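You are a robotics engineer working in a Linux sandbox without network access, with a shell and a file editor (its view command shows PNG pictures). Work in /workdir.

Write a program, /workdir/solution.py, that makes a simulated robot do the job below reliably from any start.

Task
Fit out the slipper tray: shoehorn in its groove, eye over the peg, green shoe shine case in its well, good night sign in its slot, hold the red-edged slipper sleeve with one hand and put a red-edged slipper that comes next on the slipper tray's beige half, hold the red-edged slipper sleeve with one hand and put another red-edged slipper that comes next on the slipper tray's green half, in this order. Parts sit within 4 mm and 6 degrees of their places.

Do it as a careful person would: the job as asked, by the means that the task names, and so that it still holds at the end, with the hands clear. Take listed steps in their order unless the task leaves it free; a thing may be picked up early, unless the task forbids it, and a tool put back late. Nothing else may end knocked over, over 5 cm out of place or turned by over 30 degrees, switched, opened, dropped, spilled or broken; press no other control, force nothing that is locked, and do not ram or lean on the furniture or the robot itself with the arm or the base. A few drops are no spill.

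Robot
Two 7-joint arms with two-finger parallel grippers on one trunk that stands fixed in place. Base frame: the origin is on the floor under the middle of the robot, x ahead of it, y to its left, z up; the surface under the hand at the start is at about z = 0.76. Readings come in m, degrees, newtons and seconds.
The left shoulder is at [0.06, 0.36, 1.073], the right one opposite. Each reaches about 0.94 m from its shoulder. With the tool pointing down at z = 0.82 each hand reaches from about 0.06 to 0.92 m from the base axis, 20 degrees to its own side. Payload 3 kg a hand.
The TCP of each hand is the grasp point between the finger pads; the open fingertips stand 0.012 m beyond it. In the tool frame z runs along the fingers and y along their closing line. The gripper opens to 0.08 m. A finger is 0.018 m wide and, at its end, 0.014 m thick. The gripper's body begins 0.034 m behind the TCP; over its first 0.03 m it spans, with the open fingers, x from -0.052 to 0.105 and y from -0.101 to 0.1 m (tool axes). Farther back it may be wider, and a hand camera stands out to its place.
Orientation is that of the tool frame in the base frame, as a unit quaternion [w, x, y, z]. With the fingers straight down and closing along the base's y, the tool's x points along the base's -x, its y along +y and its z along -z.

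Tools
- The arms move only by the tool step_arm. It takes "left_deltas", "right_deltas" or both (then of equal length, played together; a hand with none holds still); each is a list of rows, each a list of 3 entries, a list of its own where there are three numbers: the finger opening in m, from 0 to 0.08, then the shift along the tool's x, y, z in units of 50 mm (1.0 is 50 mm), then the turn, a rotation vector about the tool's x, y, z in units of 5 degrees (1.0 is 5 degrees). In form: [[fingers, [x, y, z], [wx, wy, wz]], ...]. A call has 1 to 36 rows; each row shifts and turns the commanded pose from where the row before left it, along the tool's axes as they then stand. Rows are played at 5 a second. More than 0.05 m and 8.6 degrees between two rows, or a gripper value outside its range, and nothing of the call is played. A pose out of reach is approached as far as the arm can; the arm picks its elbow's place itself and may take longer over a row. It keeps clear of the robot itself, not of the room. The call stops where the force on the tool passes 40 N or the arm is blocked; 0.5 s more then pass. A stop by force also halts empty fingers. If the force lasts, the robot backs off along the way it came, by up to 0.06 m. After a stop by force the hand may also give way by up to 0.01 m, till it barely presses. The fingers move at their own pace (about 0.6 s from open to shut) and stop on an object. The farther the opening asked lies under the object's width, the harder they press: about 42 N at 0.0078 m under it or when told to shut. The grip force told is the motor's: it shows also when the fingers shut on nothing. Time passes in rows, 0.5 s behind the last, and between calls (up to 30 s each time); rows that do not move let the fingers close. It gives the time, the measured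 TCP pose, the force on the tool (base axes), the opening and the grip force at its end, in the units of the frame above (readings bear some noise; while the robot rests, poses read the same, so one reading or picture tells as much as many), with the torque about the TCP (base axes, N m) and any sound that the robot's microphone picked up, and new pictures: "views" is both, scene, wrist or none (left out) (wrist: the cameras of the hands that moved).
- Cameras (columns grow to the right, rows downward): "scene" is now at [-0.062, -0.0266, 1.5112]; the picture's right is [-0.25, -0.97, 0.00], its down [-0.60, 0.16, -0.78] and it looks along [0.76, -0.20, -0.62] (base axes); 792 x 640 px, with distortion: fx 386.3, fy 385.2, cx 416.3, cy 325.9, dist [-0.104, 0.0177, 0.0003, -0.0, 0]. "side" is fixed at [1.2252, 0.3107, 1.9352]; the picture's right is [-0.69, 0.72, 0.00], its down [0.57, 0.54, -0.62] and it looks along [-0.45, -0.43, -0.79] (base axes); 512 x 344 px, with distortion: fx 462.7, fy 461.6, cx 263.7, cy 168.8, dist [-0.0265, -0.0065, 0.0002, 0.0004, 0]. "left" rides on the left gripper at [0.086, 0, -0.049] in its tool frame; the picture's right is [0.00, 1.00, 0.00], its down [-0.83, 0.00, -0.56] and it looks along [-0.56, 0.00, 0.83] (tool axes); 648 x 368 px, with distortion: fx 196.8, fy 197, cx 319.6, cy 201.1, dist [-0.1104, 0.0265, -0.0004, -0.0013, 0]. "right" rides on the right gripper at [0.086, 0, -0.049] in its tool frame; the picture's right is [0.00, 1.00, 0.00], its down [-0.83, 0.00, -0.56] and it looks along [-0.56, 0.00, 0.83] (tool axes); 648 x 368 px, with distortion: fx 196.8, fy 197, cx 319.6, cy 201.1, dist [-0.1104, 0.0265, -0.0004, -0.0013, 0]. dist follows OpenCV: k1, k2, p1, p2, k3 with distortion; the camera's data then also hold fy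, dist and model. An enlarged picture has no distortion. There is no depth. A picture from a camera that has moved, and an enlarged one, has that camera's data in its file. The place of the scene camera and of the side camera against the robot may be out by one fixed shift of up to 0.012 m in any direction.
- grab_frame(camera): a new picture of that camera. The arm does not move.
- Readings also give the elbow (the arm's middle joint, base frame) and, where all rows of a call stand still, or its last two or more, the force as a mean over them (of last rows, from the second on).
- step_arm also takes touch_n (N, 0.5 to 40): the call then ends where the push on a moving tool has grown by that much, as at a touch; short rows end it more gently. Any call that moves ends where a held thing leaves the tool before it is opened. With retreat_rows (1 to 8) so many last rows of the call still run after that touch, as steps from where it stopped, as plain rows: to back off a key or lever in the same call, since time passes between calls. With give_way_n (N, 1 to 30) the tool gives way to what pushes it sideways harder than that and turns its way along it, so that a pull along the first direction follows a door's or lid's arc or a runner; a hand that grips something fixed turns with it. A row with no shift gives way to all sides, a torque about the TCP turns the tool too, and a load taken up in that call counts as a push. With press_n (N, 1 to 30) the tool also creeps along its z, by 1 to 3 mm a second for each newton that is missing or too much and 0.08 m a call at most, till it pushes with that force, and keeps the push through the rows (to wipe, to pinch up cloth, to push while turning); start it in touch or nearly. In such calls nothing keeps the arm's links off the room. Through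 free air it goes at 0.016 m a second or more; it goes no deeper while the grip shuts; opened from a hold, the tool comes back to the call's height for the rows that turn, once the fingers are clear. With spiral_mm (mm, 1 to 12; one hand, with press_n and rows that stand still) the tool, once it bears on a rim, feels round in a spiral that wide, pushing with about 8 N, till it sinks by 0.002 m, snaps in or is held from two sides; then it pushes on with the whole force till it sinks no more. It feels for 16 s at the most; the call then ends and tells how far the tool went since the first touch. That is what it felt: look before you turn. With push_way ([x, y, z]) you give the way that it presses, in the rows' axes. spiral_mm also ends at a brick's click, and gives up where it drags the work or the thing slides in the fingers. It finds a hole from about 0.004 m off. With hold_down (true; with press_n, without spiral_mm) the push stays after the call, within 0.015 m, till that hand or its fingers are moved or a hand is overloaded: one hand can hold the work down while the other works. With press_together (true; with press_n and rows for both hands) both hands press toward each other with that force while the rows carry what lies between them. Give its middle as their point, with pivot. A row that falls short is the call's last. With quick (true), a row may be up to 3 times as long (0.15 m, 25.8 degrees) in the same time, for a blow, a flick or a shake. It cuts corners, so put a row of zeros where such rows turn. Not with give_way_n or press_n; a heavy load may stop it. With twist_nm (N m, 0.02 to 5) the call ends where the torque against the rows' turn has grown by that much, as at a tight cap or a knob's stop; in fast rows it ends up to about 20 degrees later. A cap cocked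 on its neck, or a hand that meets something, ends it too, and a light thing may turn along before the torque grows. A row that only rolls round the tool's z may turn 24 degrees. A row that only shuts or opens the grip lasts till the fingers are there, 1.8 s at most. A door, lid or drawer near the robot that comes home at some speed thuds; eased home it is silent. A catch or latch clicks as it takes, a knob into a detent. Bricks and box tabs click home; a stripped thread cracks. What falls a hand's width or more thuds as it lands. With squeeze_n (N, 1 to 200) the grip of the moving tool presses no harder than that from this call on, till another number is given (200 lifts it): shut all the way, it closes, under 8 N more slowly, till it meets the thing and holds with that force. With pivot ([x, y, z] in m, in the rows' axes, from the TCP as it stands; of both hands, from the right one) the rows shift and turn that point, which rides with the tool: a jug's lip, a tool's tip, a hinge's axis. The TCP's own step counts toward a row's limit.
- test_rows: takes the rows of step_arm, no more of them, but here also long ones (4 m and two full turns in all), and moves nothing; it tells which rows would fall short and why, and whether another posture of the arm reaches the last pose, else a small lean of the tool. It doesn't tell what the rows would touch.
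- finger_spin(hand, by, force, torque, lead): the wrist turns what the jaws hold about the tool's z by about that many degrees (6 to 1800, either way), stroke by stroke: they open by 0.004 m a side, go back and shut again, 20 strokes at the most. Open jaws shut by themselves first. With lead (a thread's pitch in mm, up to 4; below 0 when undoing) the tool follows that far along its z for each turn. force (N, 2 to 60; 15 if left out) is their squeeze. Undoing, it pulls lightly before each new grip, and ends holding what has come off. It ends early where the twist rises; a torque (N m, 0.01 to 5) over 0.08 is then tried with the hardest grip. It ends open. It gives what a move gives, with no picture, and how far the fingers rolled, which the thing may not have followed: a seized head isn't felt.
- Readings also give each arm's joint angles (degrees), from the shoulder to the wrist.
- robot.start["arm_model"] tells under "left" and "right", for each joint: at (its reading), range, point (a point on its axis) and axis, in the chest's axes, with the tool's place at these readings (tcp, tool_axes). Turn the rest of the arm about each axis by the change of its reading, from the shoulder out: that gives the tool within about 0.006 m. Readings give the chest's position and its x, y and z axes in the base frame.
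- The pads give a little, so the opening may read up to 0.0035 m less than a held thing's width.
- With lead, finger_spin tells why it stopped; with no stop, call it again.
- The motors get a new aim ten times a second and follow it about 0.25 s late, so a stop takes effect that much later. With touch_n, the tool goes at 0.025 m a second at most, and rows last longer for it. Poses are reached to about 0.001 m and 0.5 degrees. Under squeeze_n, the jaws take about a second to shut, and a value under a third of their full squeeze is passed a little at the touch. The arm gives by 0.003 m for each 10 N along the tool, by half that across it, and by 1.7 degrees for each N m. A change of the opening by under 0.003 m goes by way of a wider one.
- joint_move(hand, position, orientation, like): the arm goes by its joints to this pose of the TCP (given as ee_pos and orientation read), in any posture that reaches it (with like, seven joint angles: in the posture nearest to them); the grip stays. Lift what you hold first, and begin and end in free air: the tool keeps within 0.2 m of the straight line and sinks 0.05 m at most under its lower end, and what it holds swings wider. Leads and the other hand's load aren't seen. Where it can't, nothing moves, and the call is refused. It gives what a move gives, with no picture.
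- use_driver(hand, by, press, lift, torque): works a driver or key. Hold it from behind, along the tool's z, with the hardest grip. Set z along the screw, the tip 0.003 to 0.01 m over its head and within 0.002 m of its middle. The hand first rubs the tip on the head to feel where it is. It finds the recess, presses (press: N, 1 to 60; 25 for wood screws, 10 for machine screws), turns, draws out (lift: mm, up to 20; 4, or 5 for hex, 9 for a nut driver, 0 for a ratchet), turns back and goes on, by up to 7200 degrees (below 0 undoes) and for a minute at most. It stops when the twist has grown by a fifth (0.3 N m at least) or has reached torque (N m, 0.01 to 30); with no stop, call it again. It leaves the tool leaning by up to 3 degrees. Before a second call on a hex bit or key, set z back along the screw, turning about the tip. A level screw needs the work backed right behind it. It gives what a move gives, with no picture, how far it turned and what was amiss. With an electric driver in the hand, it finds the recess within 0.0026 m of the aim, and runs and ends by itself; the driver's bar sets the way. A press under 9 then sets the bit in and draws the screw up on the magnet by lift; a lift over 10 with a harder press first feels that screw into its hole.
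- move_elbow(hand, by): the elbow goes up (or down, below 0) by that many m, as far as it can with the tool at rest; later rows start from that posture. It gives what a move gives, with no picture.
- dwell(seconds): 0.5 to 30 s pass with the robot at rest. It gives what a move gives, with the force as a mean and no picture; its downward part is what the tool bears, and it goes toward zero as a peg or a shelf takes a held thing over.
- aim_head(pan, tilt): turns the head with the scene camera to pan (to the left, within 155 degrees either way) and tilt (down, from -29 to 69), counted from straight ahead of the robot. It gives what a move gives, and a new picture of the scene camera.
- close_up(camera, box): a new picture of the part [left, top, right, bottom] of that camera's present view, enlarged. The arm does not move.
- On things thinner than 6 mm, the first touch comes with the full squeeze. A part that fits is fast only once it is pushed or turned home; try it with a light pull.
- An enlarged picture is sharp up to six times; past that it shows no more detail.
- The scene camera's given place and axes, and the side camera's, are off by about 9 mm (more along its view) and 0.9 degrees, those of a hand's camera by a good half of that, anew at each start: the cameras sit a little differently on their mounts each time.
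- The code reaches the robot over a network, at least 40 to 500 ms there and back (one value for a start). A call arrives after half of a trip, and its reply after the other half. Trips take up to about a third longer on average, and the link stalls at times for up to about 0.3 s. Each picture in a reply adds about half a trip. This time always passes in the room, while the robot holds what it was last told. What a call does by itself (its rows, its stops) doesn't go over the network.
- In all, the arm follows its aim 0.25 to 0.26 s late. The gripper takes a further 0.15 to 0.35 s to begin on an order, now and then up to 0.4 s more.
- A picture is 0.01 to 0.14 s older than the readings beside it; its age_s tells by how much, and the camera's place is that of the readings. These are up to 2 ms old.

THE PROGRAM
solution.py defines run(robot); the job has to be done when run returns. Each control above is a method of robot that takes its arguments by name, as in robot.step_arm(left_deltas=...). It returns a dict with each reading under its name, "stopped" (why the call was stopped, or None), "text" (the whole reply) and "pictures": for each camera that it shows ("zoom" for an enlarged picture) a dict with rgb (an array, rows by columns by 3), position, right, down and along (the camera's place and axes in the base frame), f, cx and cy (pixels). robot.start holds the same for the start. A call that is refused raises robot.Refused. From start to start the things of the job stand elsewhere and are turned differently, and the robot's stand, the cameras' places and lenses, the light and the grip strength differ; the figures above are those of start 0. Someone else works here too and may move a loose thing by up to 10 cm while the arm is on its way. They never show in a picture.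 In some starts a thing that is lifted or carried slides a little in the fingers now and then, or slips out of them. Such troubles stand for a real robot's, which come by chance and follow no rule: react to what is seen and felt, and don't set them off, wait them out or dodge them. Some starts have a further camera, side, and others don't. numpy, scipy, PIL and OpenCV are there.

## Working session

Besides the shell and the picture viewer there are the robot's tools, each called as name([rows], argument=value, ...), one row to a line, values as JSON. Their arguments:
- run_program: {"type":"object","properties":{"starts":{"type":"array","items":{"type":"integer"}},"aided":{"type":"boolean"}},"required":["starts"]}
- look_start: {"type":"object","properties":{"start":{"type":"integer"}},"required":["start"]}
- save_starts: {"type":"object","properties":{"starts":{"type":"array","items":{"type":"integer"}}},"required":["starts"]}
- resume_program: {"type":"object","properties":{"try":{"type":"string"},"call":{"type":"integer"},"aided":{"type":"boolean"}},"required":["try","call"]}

Start 0 reads:
clock: 0.0
left_ee_pos: [0.5639, 0.1439, 1.024]
left_orientation: [0.0, 0.0, 1.0, 0.0]
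left_wrist_force: [-0.4, -0.5, -0.6]
left_torque: [-0.01, 0.0, -0.03]
left_grip_width: 0.0801
left_grip_force: 0.1
left_joint angles: [18.3, 3.0, 5.0, 122.1, -0.3, 54.9, 23.4]
left_elbow: [0.15, 0.3212, 1.3851]
right_ee_pos: [0.4778, -0.3028, 1.0476]
right_orientation: [0.0, 0.0, 1.0, 0.0]
right_wrist_force: [-0.9, -0.3, -0.1]
right_torque: [0.02, 0.01, 0.01]
right_grip_width: 0.08
right_grip_force: 0.1
right_joint angles: [3.0, -20.3, 4.6, 143.8, 1.9, 56.5, 6.3]
right_elbow: [0.0275, -0.3532, 1.3973]
chest position: [-0.0001, -0.0001, 1.073]
chest axes: [[1.0, -0.0002, 0.0], [0.0002, 1.0, 0.0], [0.0, 0.0, 1.0]]
head pan, tilt: [-14.6, 38.4]
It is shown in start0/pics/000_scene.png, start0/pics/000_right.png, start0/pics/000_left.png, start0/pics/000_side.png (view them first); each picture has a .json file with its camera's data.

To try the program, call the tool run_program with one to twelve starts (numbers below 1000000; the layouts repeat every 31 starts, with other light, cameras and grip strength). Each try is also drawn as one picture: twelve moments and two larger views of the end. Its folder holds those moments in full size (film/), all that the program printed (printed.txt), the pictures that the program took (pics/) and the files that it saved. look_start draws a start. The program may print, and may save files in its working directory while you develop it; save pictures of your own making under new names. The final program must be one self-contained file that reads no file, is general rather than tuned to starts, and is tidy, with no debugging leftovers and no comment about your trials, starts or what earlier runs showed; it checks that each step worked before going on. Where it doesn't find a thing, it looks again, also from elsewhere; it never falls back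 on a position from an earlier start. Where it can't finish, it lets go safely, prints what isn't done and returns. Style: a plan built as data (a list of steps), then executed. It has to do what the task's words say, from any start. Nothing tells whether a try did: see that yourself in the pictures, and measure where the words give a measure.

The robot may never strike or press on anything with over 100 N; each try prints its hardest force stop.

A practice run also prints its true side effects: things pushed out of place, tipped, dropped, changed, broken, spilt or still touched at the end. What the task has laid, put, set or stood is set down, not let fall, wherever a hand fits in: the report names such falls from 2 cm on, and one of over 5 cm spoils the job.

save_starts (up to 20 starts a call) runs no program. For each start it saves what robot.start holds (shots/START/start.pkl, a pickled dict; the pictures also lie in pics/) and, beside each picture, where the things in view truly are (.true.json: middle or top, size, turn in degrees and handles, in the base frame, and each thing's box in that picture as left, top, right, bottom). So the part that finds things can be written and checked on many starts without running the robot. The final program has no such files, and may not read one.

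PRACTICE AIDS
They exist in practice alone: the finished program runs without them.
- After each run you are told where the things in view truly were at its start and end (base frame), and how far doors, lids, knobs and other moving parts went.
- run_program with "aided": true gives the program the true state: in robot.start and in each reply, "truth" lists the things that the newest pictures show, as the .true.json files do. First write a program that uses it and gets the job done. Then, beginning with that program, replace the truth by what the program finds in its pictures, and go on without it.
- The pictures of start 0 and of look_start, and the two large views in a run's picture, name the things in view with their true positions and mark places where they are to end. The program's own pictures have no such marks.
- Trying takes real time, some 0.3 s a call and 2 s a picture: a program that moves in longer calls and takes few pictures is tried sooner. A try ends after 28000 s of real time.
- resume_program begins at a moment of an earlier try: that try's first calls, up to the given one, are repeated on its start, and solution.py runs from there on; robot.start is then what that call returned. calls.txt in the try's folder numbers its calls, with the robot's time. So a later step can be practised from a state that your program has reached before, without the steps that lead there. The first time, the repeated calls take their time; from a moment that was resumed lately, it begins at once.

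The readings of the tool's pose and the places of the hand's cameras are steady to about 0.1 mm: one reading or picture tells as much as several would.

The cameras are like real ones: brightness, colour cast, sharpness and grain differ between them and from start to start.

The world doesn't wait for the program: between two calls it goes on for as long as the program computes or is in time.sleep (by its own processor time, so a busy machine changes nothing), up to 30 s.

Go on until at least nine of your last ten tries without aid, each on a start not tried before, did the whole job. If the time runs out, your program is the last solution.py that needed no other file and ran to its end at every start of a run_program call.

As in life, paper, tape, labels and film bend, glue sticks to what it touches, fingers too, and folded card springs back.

```bash
cd /workdir; ls -laR . | head -50; nproc; free -g; python3 -c "import numpy, scipy, cv2, PIL; print(numpy.__version__, scipy.__version__, cv2.__version__, PIL.__version__)"; python3 --version; pip list 2>/dev/null
```

```text
.:
total 16
drwxr-xr-x  4 agent agent 4096 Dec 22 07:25 .
drwxr-xr-x 22 root  root  4096 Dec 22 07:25 ..
drwxr-xr-x  2 agent agent 4096 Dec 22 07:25 pics
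drwxr-xr-x  3 agent agent 4096 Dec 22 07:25 start0

./pics:
total 8
drwxr-xr-x 2 agent agent 4096 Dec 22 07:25 .
drwxr-xr-x 4 agent agent 4096 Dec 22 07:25 ..

./start0:
total 12
drwxr-xr-x 3 agent agent 4096 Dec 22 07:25 .
drwxr-xr-x 4 agent agent 4096 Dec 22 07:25 ..
drwxr-xr-x 2 agent agent 4096 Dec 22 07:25 pics

./start0/pics:
total 1520
drwxr-xr-x 2 agent agent   4096 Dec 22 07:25 .
drwxr-xr-x 3 agent agent   4096 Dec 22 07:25 ..
-rw-r--r-- 1 agent agent    272 Jan  1  1970 000_left.json
-rw-r--r-- 1 agent agent 291886 Jan  1  1970 000_left.png
-rw-r--r-- 1 agent agent    277 Jan  1  1970 000_right.json
-rw-r--r-- 1 agent agent 289518 Jan  1  1970 000_right.png
-rw-r--r-- 1 agent agent    274 Jan  1  1970 000_scene.json
-rw-r--r-- 1 agent agent 661780 Jan  1  1970 000_scene.png
-rw-r--r-- 1 agent agent    276 Jan  1  1970 000_side.json
-rw-r--r-- 1 agent agent 280622 Jan  1  1970 000_side.png
2
               total        used        free      shared  buff/cache   available
Mem:               3           0           3           0           0           3
Swap:              0           0           0
2.3.5 1.16.1 4.12.0 12.3.0
Python 3.13.15
```

View /workdir/start0/pics/000_scene.png

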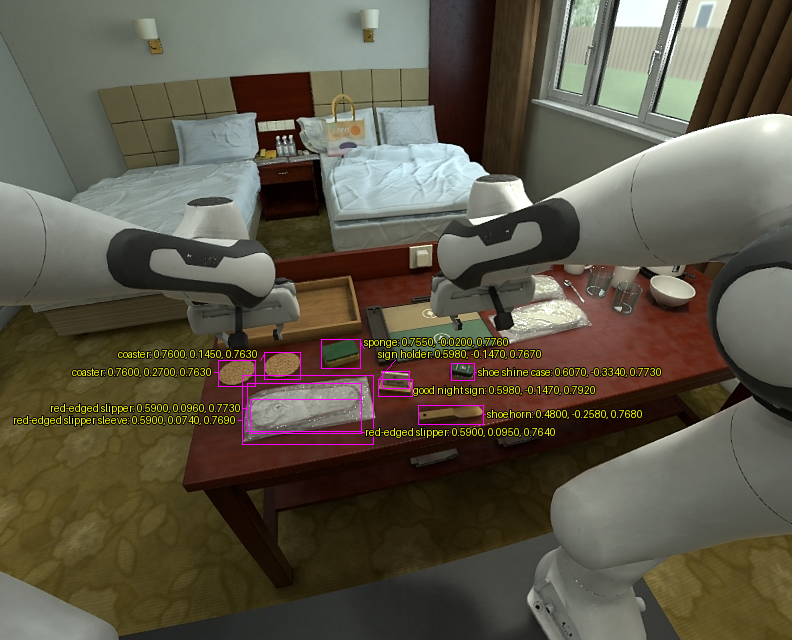

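View /workdir/start0/pics/000_right.png

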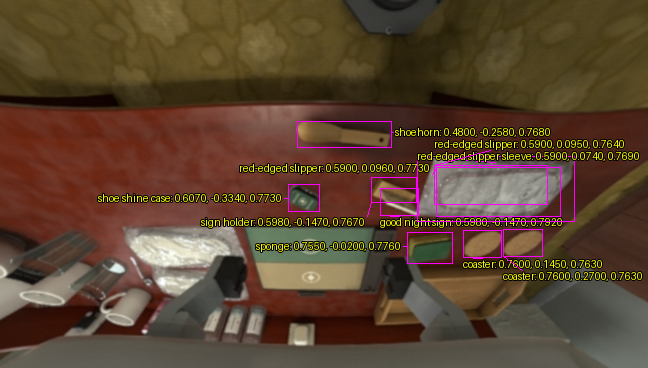

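View /workdir/start0/pics/000_left.png

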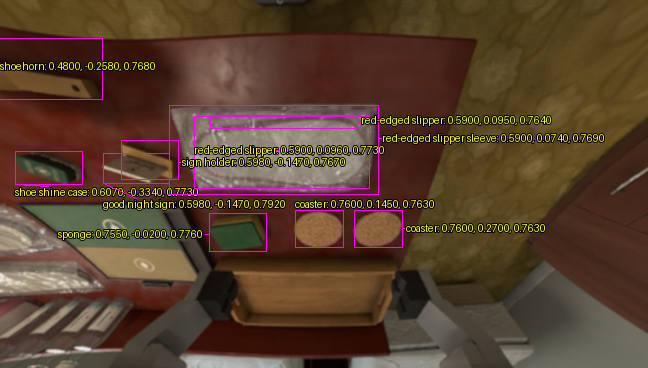

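View /workdir/start0/pics/000_side.png

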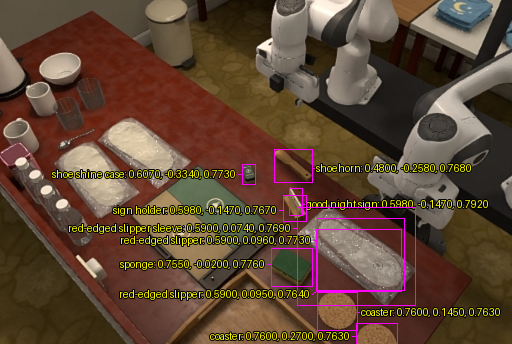

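save_starts(starts=[0,1,2,3,4,5,6,7,8,9,10,11,12,13,14,15])

```text
shots/0: start.pkl, pics/000_scene.true.json, pics/000_right.true.json, pics/000_left.true.json, pics/000_side.true.json
shots/1: start.pkl, pics/000_scene.true.json, pics/000_right.true.json, pics/000_left.true.json, pics/000_side.true.json
shots/2: start.pkl, pics/000_scene.true.json, pics/000_right.true.json, pics/000_left.true.json, pics/000_side.true.json
shots/3: start.pkl, pics/000_scene.true.json, pics/000_right.true.json, pics/000_left.true.json, pics/000_side.true.json
shots/4: start.pkl, pics/000_scene.true.json, pics/000_right.true.json, pics/000_left.true.json, pics/000_side.true.json
shots/5: start.pkl, pics/000_scene.true.json, pics/000_right.true.json, pics/000_left.true.json, pics/000_side.true.json
shots/6: start.pkl, pics/000_scene.true.json, pics/000_right.true.json, pics/000_left.true.json, pics/000_side.true.json
shots/7: start.pkl, pics/000_scene.true.json, pics/000_right.true.json, pics/000_left.true.json, pics/000_side.true.json
shots/8: start.pkl, pics/000_scene.true.json, pics/000_right.true.json, pics/000_left.true.json, pics/000_side.true.json
shots/9: start.pkl, pics/000_scene.true.json, pics/000_right.true.json, pics/000_left.true.json, pics/000_side.true.json
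shots/10: start.pkl, pics/000_scene.true.json, pics/000_right.true.json, pics/000_left.true.json, pics/000_side.true.json
shots/11: start.pkl, pics/000_scene.true.json, pics/000_right.true.json, pics/000_left.true.json, pics/000_side.true.json
shots/12: start.pkl, pics/000_scene.true.json, pics/000_right.true.json, pics/000_left.true.json, pics/000_side.true.json
shots/13: start.pkl, pics/000_scene.true.json, pics/000_right.true.json, pics/000_left.true.json, pics/000_side.true.json
shots/14: start.pkl, pics/000_scene.true.json, pics/000_right.true.json, pics/000_left.true.json, pics/000_side.true.json
shots/15: start.pkl, pics/000_scene.true.json, pics/000_right.true.json, pics/000_left.true.json, pics/000_side.true.json
```

```bash
cd /workdir; cat start0/pics/*.json
```

```text
{"position": [0.4774, 0.1434, 1.0737], "right": [0.0, 1.0, -0.001], "down": [0.8266, 0.0006, 0.5627], "along": [0.5627, -0.0009, -0.8266], "f": 196.8, "cx": 319.6, "cy": 201.1, "fy": 197.0, "dist": [-0.1104, 0.0265, -0.0004, -0.0013, 0], "model": "radial", "age_s": 0.019}{"position": [0.3907, -0.3031, 1.0967], "right": [0.0002, 1.0, -0.0012], "down": [0.8267, 0.0005, 0.5628], "along": [0.5628, -0.0012, -0.8267], "f": 196.8, "cx": 319.6, "cy": 201.1, "fy": 197.0, "dist": [-0.1104, 0.0265, -0.0004, -0.0013, 0], "model": "radial", "age_s": 0.049}{"position": [-0.062, -0.0266, 1.5112], "right": [-0.2529, -0.9675, 0.0], "down": [-0.6016, 0.1572, -0.7832], "along": [0.7577, -0.198, -0.6218], "f": 386.3, "cx": 416.3, "cy": 325.9, "fy": 385.2, "dist": [-0.104, 0.0177, 0.0003, -0.0, 0], "model": "radial", "age_s": 0.043}{"position": [1.2252, 0.3107, 1.9352], "right": [-0.6939, 0.7201, 0.0], "down": [0.5653, 0.5447, -0.6195], "along": [-0.4461, -0.4299, -0.785], "f": 462.7, "cx": 263.7, "cy": 168.8, "fy":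 461.6, "dist": [-0.0265, -0.0065, 0.0002, 0.0004, 0], "model": "radial", "age_s": 0.078}
```

```bash
cd /workdir; ls -R shots/0; for f in shots/0/pics/*.true.json; do echo $f; cat $f; echo; done; python3 -c "
import pickle
s=pickle.load(open('shots/0/start.pkl','rb'))
for k,v in s.items():
    if k=='pictures':
        for c,p in v.items(): print(c,{a:(b.shape if hasattr(b,'shape') and b.ndim>1 else b) for a,b in p.items()})
    else: print(k,repr(v))
"
```

```text
shots/0:
pics
start.pkl

shots/0/pics:
000_left.json
000_left.png
000_left.true.json
000_right.json
000_right.png
000_right.true.json
000_scene.json
000_scene.png
000_scene.true.json
000_side.json
000_side.png
000_side.true.json
shots/0/pics/000_left.true.json
{"time_s": 0.0, "things": [{"name": "shoehorn", "centre": [0.48, -0.258, 0.768], "size": [0.035, 0.152, 0.016], "yaw": -5.0, "tilt": 0, "foot_top_z": [0.76, 0.776], "box": [-96, 38, 102, 99]}, {"name": "shoe shine case", "centre": [0.607, -0.334, 0.773], "size": [0.034, 0.06, 0.026], "yaw": 150.0, "tilt": 0, "foot_top_z": [0.76, 0.786], "box": [15, 151, 82, 184]}, {"name": "good night sign", "centre": [0.598, -0.147, 0.792], "size": [0.07, 0.005, 0.055], "yaw": -112.0, "tilt": 0, "foot_top_z": [0.765, 0.82], "box": [103, 153, 169, 183]}, {"name": "red-edged slipper", "centre": [0.59, 0.096, 0.773], "corners": [[0.623, -0.039, 0.772], [0.63, 0.207, 0.777], [0.55, 0.207, 0.774], [0.557, -0.039, 0.77]], "top_z": 0.78, "box": [194, 116, 369, 188]}, {"name": "red-edged slipper sleeve", "centre": [0.59, 0.074, 0.769], "corners": [[0.663, -0.08, 0.76], [0.663, 0.232, 0.76], [0.517, 0.232, 0.76], [0.517, -0.08, 0.761]], "top_z": 0.783, "box": [169, 105, 378, 194]}, {"name": "slipper tray's beige half", "top": [0.89, -0.324, 0.765], "size": [0.304, 0.131], "yaw":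 -90.0}, {"name": "red-edged slipper", "centre": [0.59, 0.095, 0.764], "corners": [[0.623, -0.04, 0.763], [0.63, 0.206, 0.765], [0.55, 0.206, 0.765], [0.557, -0.04, 0.763]], "top_z": 0.77, "box": [210, 115, 357, 128]}, {"name": "slipper tray's green half", "top": [0.759, -0.324, 0.765], "size": [0.304, 0.131], "yaw": -90.0}, {"name": "coaster", "centre": [0.76, 0.145, 0.763], "size": [0.1, 0.1, 0.006], "yaw": -90.0, "tilt": 0, "foot_top_z": [0.76, 0.766], "box": [295, 210, 343, 247]}, {"name": "sign holder", "centre": [0.598, -0.147, 0.767], "size": [0.084, 0.036, 0.015], "yaw": -112.0, "tilt": 0, "foot_top_z": [0.76, 0.775], "box": [121, 140, 178, 179]}, {"name": "coaster", "centre": [0.76, 0.27, 0.763], "size": [0.1, 0.1, 0.006], "yaw": -90.0, "tilt": 0, "foot_top_z": [0.76, 0.766], "box": [354, 210, 402, 247]}, {"name": "sponge", "centre": [0.755, -0.02, 0.776], "corners": [[0.792, -0.059, 0.763], [0.777, 0.029, 0.763], [0.718, 0.019, 0.763], [0.733, -0.069, 0.777]], "top_z": 0.792, "box": [209, 213, 266, 251]}]}
shots/0/pics/000_right.true.json
{"time_s": 0.0, "things": [{"name": "shoehorn", "centre": [0.48, -0.258, 0.768], "size": [0.035, 0.152, 0.016], "yaw": -5.0, "tilt": 0, "foot_top_z": [0.76, 0.776], "box": [297, 121, 391, 147]}, {"name": "shoe shine case", "centre": [0.607, -0.334, 0.773], "size": [0.034, 0.06, 0.026], "yaw": 150.0, "tilt": 0, "foot_top_z": [0.76, 0.786], "box": [288, 184, 319, 211]}, {"name": "good night sign", "centre": [0.598, -0.147, 0.792], "size": [0.07, 0.005, 0.055], "yaw": -112.0, "tilt": 0, "foot_top_z": [0.765, 0.82], "box": [380, 188, 418, 215]}, {"name": "red-edged slipper", "centre": [0.59, 0.096, 0.773], "corners": [[0.623, -0.039, 0.772], [0.63, 0.207, 0.777], [0.55, 0.207, 0.774], [0.557, -0.039, 0.77]], "top_z": 0.78, "box":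 [436, 167, 560, 216]}, {"name": "red-edged slipper sleeve", "centre": [0.59, 0.074, 0.769], "corners": [[0.663, -0.08, 0.76], [0.663, 0.232, 0.76], [0.517, 0.232, 0.76], [0.517, -0.08, 0.761]], "top_z": 0.783, "box": [417, 156, 574, 221]}, {"name": "slipper tray's beige half", "top": [0.89, -0.324, 0.765], "size": [0.304, 0.131], "yaw": -90.0}, {"name": "red-edged slipper", "centre": [0.59, 0.095, 0.764], "corners": [[0.623, -0.04, 0.763], [0.63, 0.206, 0.765], [0.55, 0.206, 0.765], [0.557, -0.04, 0.763]], "top_z": 0.77, "box": [434, 165, 547, 204]}, {"name": "slipper tray's green half", "top": [0.759, -0.324, 0.765], "size": [0.304, 0.131], "yaw": -90.0}, {"name": "coaster", "centre": [0.76, 0.145, 0.763], "size": [0.1, 0.1, 0.006], "yaw": -90.0, "tilt": 0, "foot_top_z": [0.76, 0.766], "box": [463, 230, 501, 257]}, {"name": "sign holder", "centre": [0.598, -0.147, 0.767], "size": [0.084, 0.036, 0.015], "yaw": -112.0, "tilt": 0, "foot_top_z": [0.76, 0.775], "box": [371, 177, 416, 202]}, {"name": "coaster", "centre": [0.76, 0.27, 0.763], "size": [0.1, 0.1, 0.006], "yaw": -90.0, "tilt": 0, "foot_top_z": [0.76, 0.766], "box": [503, 229, 542, 256]}, {"name": "sponge", "centre": [0.755, -0.02, 0.776], "corners": [[0.792, -0.059, 0.763], [0.777, 0.029, 0.763], [0.718, 0.019, 0.763], [0.733, -0.069, 0.777]], "top_z": 0.792, "box": [407, 232, 452, 263]}]}
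shots/0/pics/000_scene.true.json
{"time_s": 0.0, "things": [{"name": "shoehorn", "centre": [0.48, -0.258, 0.768], "size": [0.035, 0.152, 0.016], "yaw": -5.0, "tilt": 0, "foot_top_z": [0.76, 0.776], "box": [418, 405, 483, 424]}, {"name": "shoe shine case", "centre": [0.607, -0.334, 0.773], "size": [0.034, 0.06, 0.026], "yaw": 150.0, "tilt": 0, "foot_top_z": [0.76, 0.786], "box": [451, 363, 474, 380]}, {"name": "good night sign", "centre": [0.598, -0.147, 0.792], "size": [0.07, 0.005, 0.055], "yaw": -112.0, "tilt": 0, "foot_top_z": [0.765, 0.82], "box": [382, 371, 409, 388]}, {"name": "red-edged slipper", "centre": [0.59, 0.096, 0.773], "corners": [[0.623, -0.039, 0.772], [0.63, 0.207, 0.777], [0.55, 0.207, 0.774], [0.557, -0.039, 0.77]], "top_z": 0.78, "box": [247, 383, 361, 431]}, {"name": "red-edged slipper sleeve", "centre": [0.59, 0.074, 0.769], "corners": [[0.663, -0.08, 0.76], [0.663, 0.232, 0.76], [0.517, 0.232, 0.76], [0.517, -0.08, 0.761]], "top_z": 0.783, "box": [242, 375, 373, 444]}, {"name": "slipper tray's beige half", "top": [0.89, -0.324, 0.765], "size": [0.304, 0.131], "yaw": -90.0}, {"name": "red-edged slipper", "centre": [0.59, 0.095, 0.764], "corners": [[0.623, -0.04, 0.763], [0.63, 0.206, 0.765], [0.55, 0.206, 0.765], [0.557, -0.04, 0.763]], "top_z": 0.77, "box": [250, 399, 361, 433]}, {"name": "slipper tray's green half", "top": [0.759, -0.324, 0.765], "size": [0.304, 0.131], "yaw": -90.0}, {"name": "coaster", "centre": [0.76, 0.145, 0.763], "size": [0.1, 0.1, 0.006], "yaw": -90.0, "tilt": 0, "foot_top_z": [0.76, 0.766], "box": [264, 352, 300, 379]}, {"name": "sign holder", "centre": [0.598, -0.147, 0.767], "size": [0.084, 0.036, 0.015], "yaw": -112.0, "tilt": 0, "foot_top_z": [0.76, 0.775], "box": [378, 379, 412, 396]}, {"name": "coaster", "centre":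 [0.76, 0.27, 0.763], "size": [0.1, 0.1, 0.006], "yaw": -90.0, "tilt": 0, "foot_top_z": [0.76, 0.766], "box": [218, 360, 255, 386]}, {"name": "sponge", "centre": [0.755, -0.02, 0.776], "corners": [[0.792, -0.059, 0.763], [0.777, 0.029, 0.763], [0.718, 0.019, 0.763], [0.733, -0.069, 0.777]], "top_z": 0.792, "box": [321, 339, 360, 368]}]}
shots/0/pics/000_side.true.json
{"time_s": 0.0, "things": [{"name": "shoehorn", "centre": [0.48, -0.258, 0.768], "size": [0.035, 0.152, 0.016], "yaw": -5.0, "tilt": 0, "foot_top_z": [0.76, 0.776], "box": [274, 149, 312, 182]}, {"name": "shoe shine case", "centre": [0.607, -0.334, 0.773], "size": [0.034, 0.06, 0.026], "yaw": 150.0, "tilt": 0, "foot_top_z": [0.76, 0.786], "box": [242, 164, 255, 184]}, {"name": "good night sign", "centre": [0.598, -0.147, 0.792], "size": [0.07, 0.005, 0.055], "yaw": -112.0, "tilt": 0, "foot_top_z": [0.765, 0.82], "box": [289, 188, 302, 215]}, {"name": "red-edged slipper", "centre": [0.59, 0.096, 0.773], "corners": [[0.623, -0.039, 0.772], [0.63, 0.207, 0.777], [0.55, 0.207, 0.774], [0.557, -0.039, 0.77]], "top_z": 0.78, "box": [317, 218, 404, 290]}, {"name": "red-edged slipper sleeve", "centre": [0.59, 0.074, 0.769], "corners": [[0.663, -0.08, 0.76], [0.663, 0.232, 0.76], [0.517, 0.232, 0.76], [0.517, -0.08, 0.761]], "top_z": 0.783, "box": [297, 207, 415, 305]}, {"name": "slipper tray's beige half", "top": [0.89, -0.324, 0.765], "size": [0.304, 0.131], "yaw": -90.0}, {"name": "red-edged slipper", "centre": [0.59, 0.095, 0.764], "corners": [[0.623, -0.04, 0.763], [0.63, 0.206, 0.765], [0.55, 0.206, 0.765], [0.557, -0.04, 0.763]], "top_z": 0.77, "box": [316, 229, 401, 291]}, {"name": "slipper tray's green half", "top": [0.759, -0.324, 0.765], "size": [0.304, 0.131], "yaw": -90.0}, {"name": "coaster", "centre":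 [0.76, 0.145, 0.763], "size": [0.1, 0.1, 0.006], "yaw": -90.0, "tilt": 0, "foot_top_z": [0.76, 0.766], "box": [317, 292, 357, 330]}, {"name": "sign holder", "centre": [0.598, -0.147, 0.767], "size": [0.084, 0.036, 0.015], "yaw": -112.0, "tilt": 0, "foot_top_z": [0.76, 0.775], "box": [283, 195, 306, 221]}, {"name": "coaster", "centre": [0.76, 0.27, 0.763], "size": [0.1, 0.1, 0.006], "yaw": -90.0, "tilt": 0, "foot_top_z": [0.76, 0.766], "box": [356, 323, 397, 349]}, {"name": "sponge", "centre": [0.755, -0.02, 0.776], "corners": [[0.792, -0.059, 0.763], [0.777, 0.029, 0.763], [0.718, 0.019, 0.763], [0.733, -0.069, 0.777]], "top_z": 0.792, "box": [271, 248, 312, 286]}]}
stopped None
text 'clock: 0.0\nleft_ee_pos: [0.5639, 0.1439, 1.024]\nleft_orientation: [0.0, 0.0, 1.0, 0.0]\nleft_wrist_force: [-0.4, -0.5, -0.6]\nleft_torque: [-0.01, 0.0, -0.03]\nleft_grip_width: 0.0801\nleft_grip_force: 0.1\nleft_joint angles: [18.3, 3.0, 5.0, 122.1, -0.3, 54.9, 23.4]\nleft_elbow: [0.15, 0.3212, 1.3851]\nright_ee_pos: [0.4778, -0.3028, 1.0476]\nright_orientation: [0.0, 0.0, 1.0, 0.0]\nright_wrist_force: [-0.9, -0.3, -0.1]\nright_torque: [0.02, 0.01, 0.01]\nright_grip_width: 0.08\nright_grip_force: 0.1\nright_joint angles: [3.0, -20.3, 4.6, 143.8, 1.9, 56.5, 6.3]\nright_elbow: [0.0275, -0.3532, 1.3973]\nchest position: [-0.0001, -0.0001, 1.073]\nchest axes: [[1.0, -0.0002, 0.0], [0.0002, 1.0, 0.0], [0.0, 0.0, 1.0]]\nhead pan, tilt: [-14.6, 38.4]'
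clock 0.0
left_ee_pos [0.5639, 0.1439, 1.024]
left_orientation [0.0, 0.0, 1.0, 0.0]
left_wrist_force [-0.4, -0.5, -0.6]
left_torque [-0.01, 0.0, -0.03]
left_grip_width 0.0801
left_grip_force 0.1
left_joint angles [18.3, 3.0, 5.0, 122.1, -0.3, 54.9, 23.4]
left_elbow [0.15, 0.3212, 1.3851]
right_ee_pos [0.4778, -0.3028, 1.0476]
right_orientation [0.0, 0.0, 1.0, 0.0]
right_wrist_force [-0.9, -0.3, -0.1]
right_torque [0.02, 0.01, 0.01]
right_grip_width 0.08
right_grip_force 0.1
right_joint angles [3.0, -20.3, 4.6, 143.8, 1.9, 56.5, 6.3]
right_elbow [0.0275, -0.3532, 1.3973]
chest position [-0.0001, -0.0001, 1.073]
chest axes [[1.0, -0.0002, 0.0], [0.0002, 1.0, 0.0], [0.0, 0.0, 1.0]]
head pan, tilt [-14.6, 38.4]
scene {'position': array([-0.062 , -0.0266,  1.5112]), 'right': array([-0.2529, -0.9675,  0.    ]), 'down': array([-0.6016,  0.1572, -0.7832]), 'along': array([ 0.7577, -0.198 , -0.6218]), 'f': 386.3, 'cx': 416.3, 'cy': 325.9, 'fy': 385.2, 'dist': array([-0.104 ,  0.0177,  0.0003, -0.    ,  0.    ]), 'model': 'radial', 'age_s': 0.043, 'rgb': (640, 792, 3)}
right {'position': array([ 0.3907, -0.3031,  1.0967]), 'right': array([ 2.0e-04,  1.0e+00, -1.2e-03]), 'down': array([8.267e-01, 5.000e-04, 5.628e-01]), 'along': array([ 0.5628, -0.0012, -0.8267]), 'f': 196.8, 'cx': 319.6, 'cy': 201.1, 'fy': 197.0, 'dist': array([-0.1104,  0.0265, -0.0004, -0.0013,  0.    ]), 'model': 'radial', 'age_s': 0.049, 'rgb': (368, 648, 3)}
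left {'position': array([0.4774, 0.1434, 1.0737]), 'right': array([ 0.   ,  1.   , -0.001]), 'down': array([8.266e-01, 6.000e-04, 5.627e-01]), 'along': array([ 0.5627, -0.0009, -0.8266]), 'f': 196.8, 'cx': 319.6, 'cy': 201.1, 'fy': 197.0, 'dist': array([-0.1104,  0.0265, -0.0004, -0.0013,  0.    ]), 'model': 'radial', 'age_s': 0.019, 'rgb': (368, 648, 3)}
side {'position': array([1.2252, 0.3107, 1.9352]), 'right': array([-0.6939,  0.7201,  0.    ]), 'down': array([ 0.5653,  0.5447, -0.6195]), 'along': array([-0.4461, -0.4299, -0.785 ]), 'f': 462.7, 'cx': 263.7, 'cy': 168.8, 'fy': 461.6, 'dist': array([-0.0265, -0.0065,  0.0002,  0.0004,  0.    ]), 'model': 'radial', 'age_s': 0.078, 'rgb': (344, 512, 3)}
arm_model {'left': {'at': [18.27, 2.97, 5.0, 122.14, -0.32, 54.9, 23.43], 'range': [[-164.0, 164.0], [-99.0, 99.0], [-164.0, 164.0], [6.0, 174.0], [-164.0, 164.0], [-33.0, 179.0], [-209.0, 119.0]], 'point': [[0.06, 0.36, 0.0], [0.06, 0.36, 0.0], [0.0756, 0.3549, 0.3156], [0.1513, 0.3223, 0.3113], [0.4832, 0.1789, 0.158], [0.4832, 0.1789, 0.158], [0.5639, 0.1439, 0.051]], 'axis': [[0.0, 0.0, -1.0], [0.3134, 0.9496, 0.0], [-0.0492, 0.0163, -0.9987], [0.3948, 0.9187, -0.0045], [-0.7506, 0.3254, 0.575], [0.3978, 0.9175, 0.0], [0.0, 0.0, 1.0]], 'slides': [False, False, False, False, False, False, False], 'tcp': [0.5639, 0.1439, -0.049], 'tool_axes': [[-1.0, 0.0002, 0.0], [0.0002, 1.0, 0.0], [0.0, 0.0, -1.0]]}, 'right': {'at': [2.98, -20.29, 4.64, 143.78, 1.93, 56.47, 6.29], 'range': [[-164.0, 164.0], [-99.0, 99.0], [-164.0, 164.0], [6.0, 174.0], [-164.0, 164.0], [-33.0, 179.0], [-209.0, 119.0]], 'point': [[0.06, -0.36, 0.0], [0.06, -0.36, 0.0], [-0.0494, -0.3657, 0.2964], [0.0273, -0.355, 0.3249], [0.3904, -0.3123, 0.1815], [0.3904, -0.3123, 0.1815], [0.4779, -0.3027, 0.0745]],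 'axis': [[0.0, 0.0, 1.0], [-0.052, 0.9986, 0.0], [-0.3463, -0.018, 0.938], [-0.1277, 0.9914, -0.0281], [0.8286, 0.0911, -0.5524], [-0.1093, 0.994, 0.0], [-0.0001, 0.0, -1.0]], 'slides': [False, False, False, False, False, False, False], 'tcp': [0.4779, -0.3027, -0.0255], 'tool_axes': [[-1.0, 0.0002, 0.0001], [0.0002, 1.0, 0.0], [-0.0001, 0.0, -1.0]]}}
```

save_starts(starts=[16,17,18,19,20,21,22,23,24,25,26,27,28,29,30])

```text
shots/16: start.pkl, pics/000_scene.true.json, pics/000_right.true.json, pics/000_left.true.json, pics/000_side.true.json
shots/17: start.pkl, pics/000_scene.true.json, pics/000_right.true.json, pics/000_left.true.json, pics/000_side.true.json
shots/18: start.pkl, pics/000_scene.true.json, pics/000_right.true.json, pics/000_left.true.json, pics/000_side.true.json
shots/19: start.pkl, pics/000_scene.true.json, pics/000_right.true.json, pics/000_left.true.json, pics/000_side.true.json
shots/20: start.pkl, pics/000_scene.true.json, pics/000_right.true.json, pics/000_left.true.json, pics/000_side.true.json
shots/21: start.pkl, pics/000_scene.true.json, pics/000_right.true.json, pics/000_left.true.json, pics/000_side.true.json
shots/22: start.pkl, pics/000_scene.true.json, pics/000_right.true.json, pics/000_left.true.json, pics/000_side.true.json
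shots/23: start.pkl, pics/000_scene.true.json, pics/000_right.true.json, pics/000_left.true.json, pics/000_side.true.json
shots/24: start.pkl, pics/000_scene.true.json, pics/000_right.true.json, pics/000_left.true.json, pics/000_side.true.json
shots/25: start.pkl, pics/000_scene.true.json, pics/000_right.true.json, pics/000_left.true.json, pics/000_side.true.json
shots/26: start.pkl, pics/000_scene.true.json, pics/000_right.true.json, pics/000_left.true.json, pics/000_side.true.json
shots/27: start.pkl, pics/000_scene.true.json, pics/000_right.true.json, pics/000_left.true.json, pics/000_side.true.json
shots/28: start.pkl, pics/000_scene.true.json, pics/000_right.true.json, pics/000_left.true.json, pics/000_side.true.json
shots/29: start.pkl, pics/000_scene.true.json, pics/000_right.true.json, pics/000_left.true.json, pics/000_side.true.json
shots/30: start.pkl, pics/000_scene.true.json, pics/000_right.true.json, pics/000_left.true.json, pics/000_side.true.json
```

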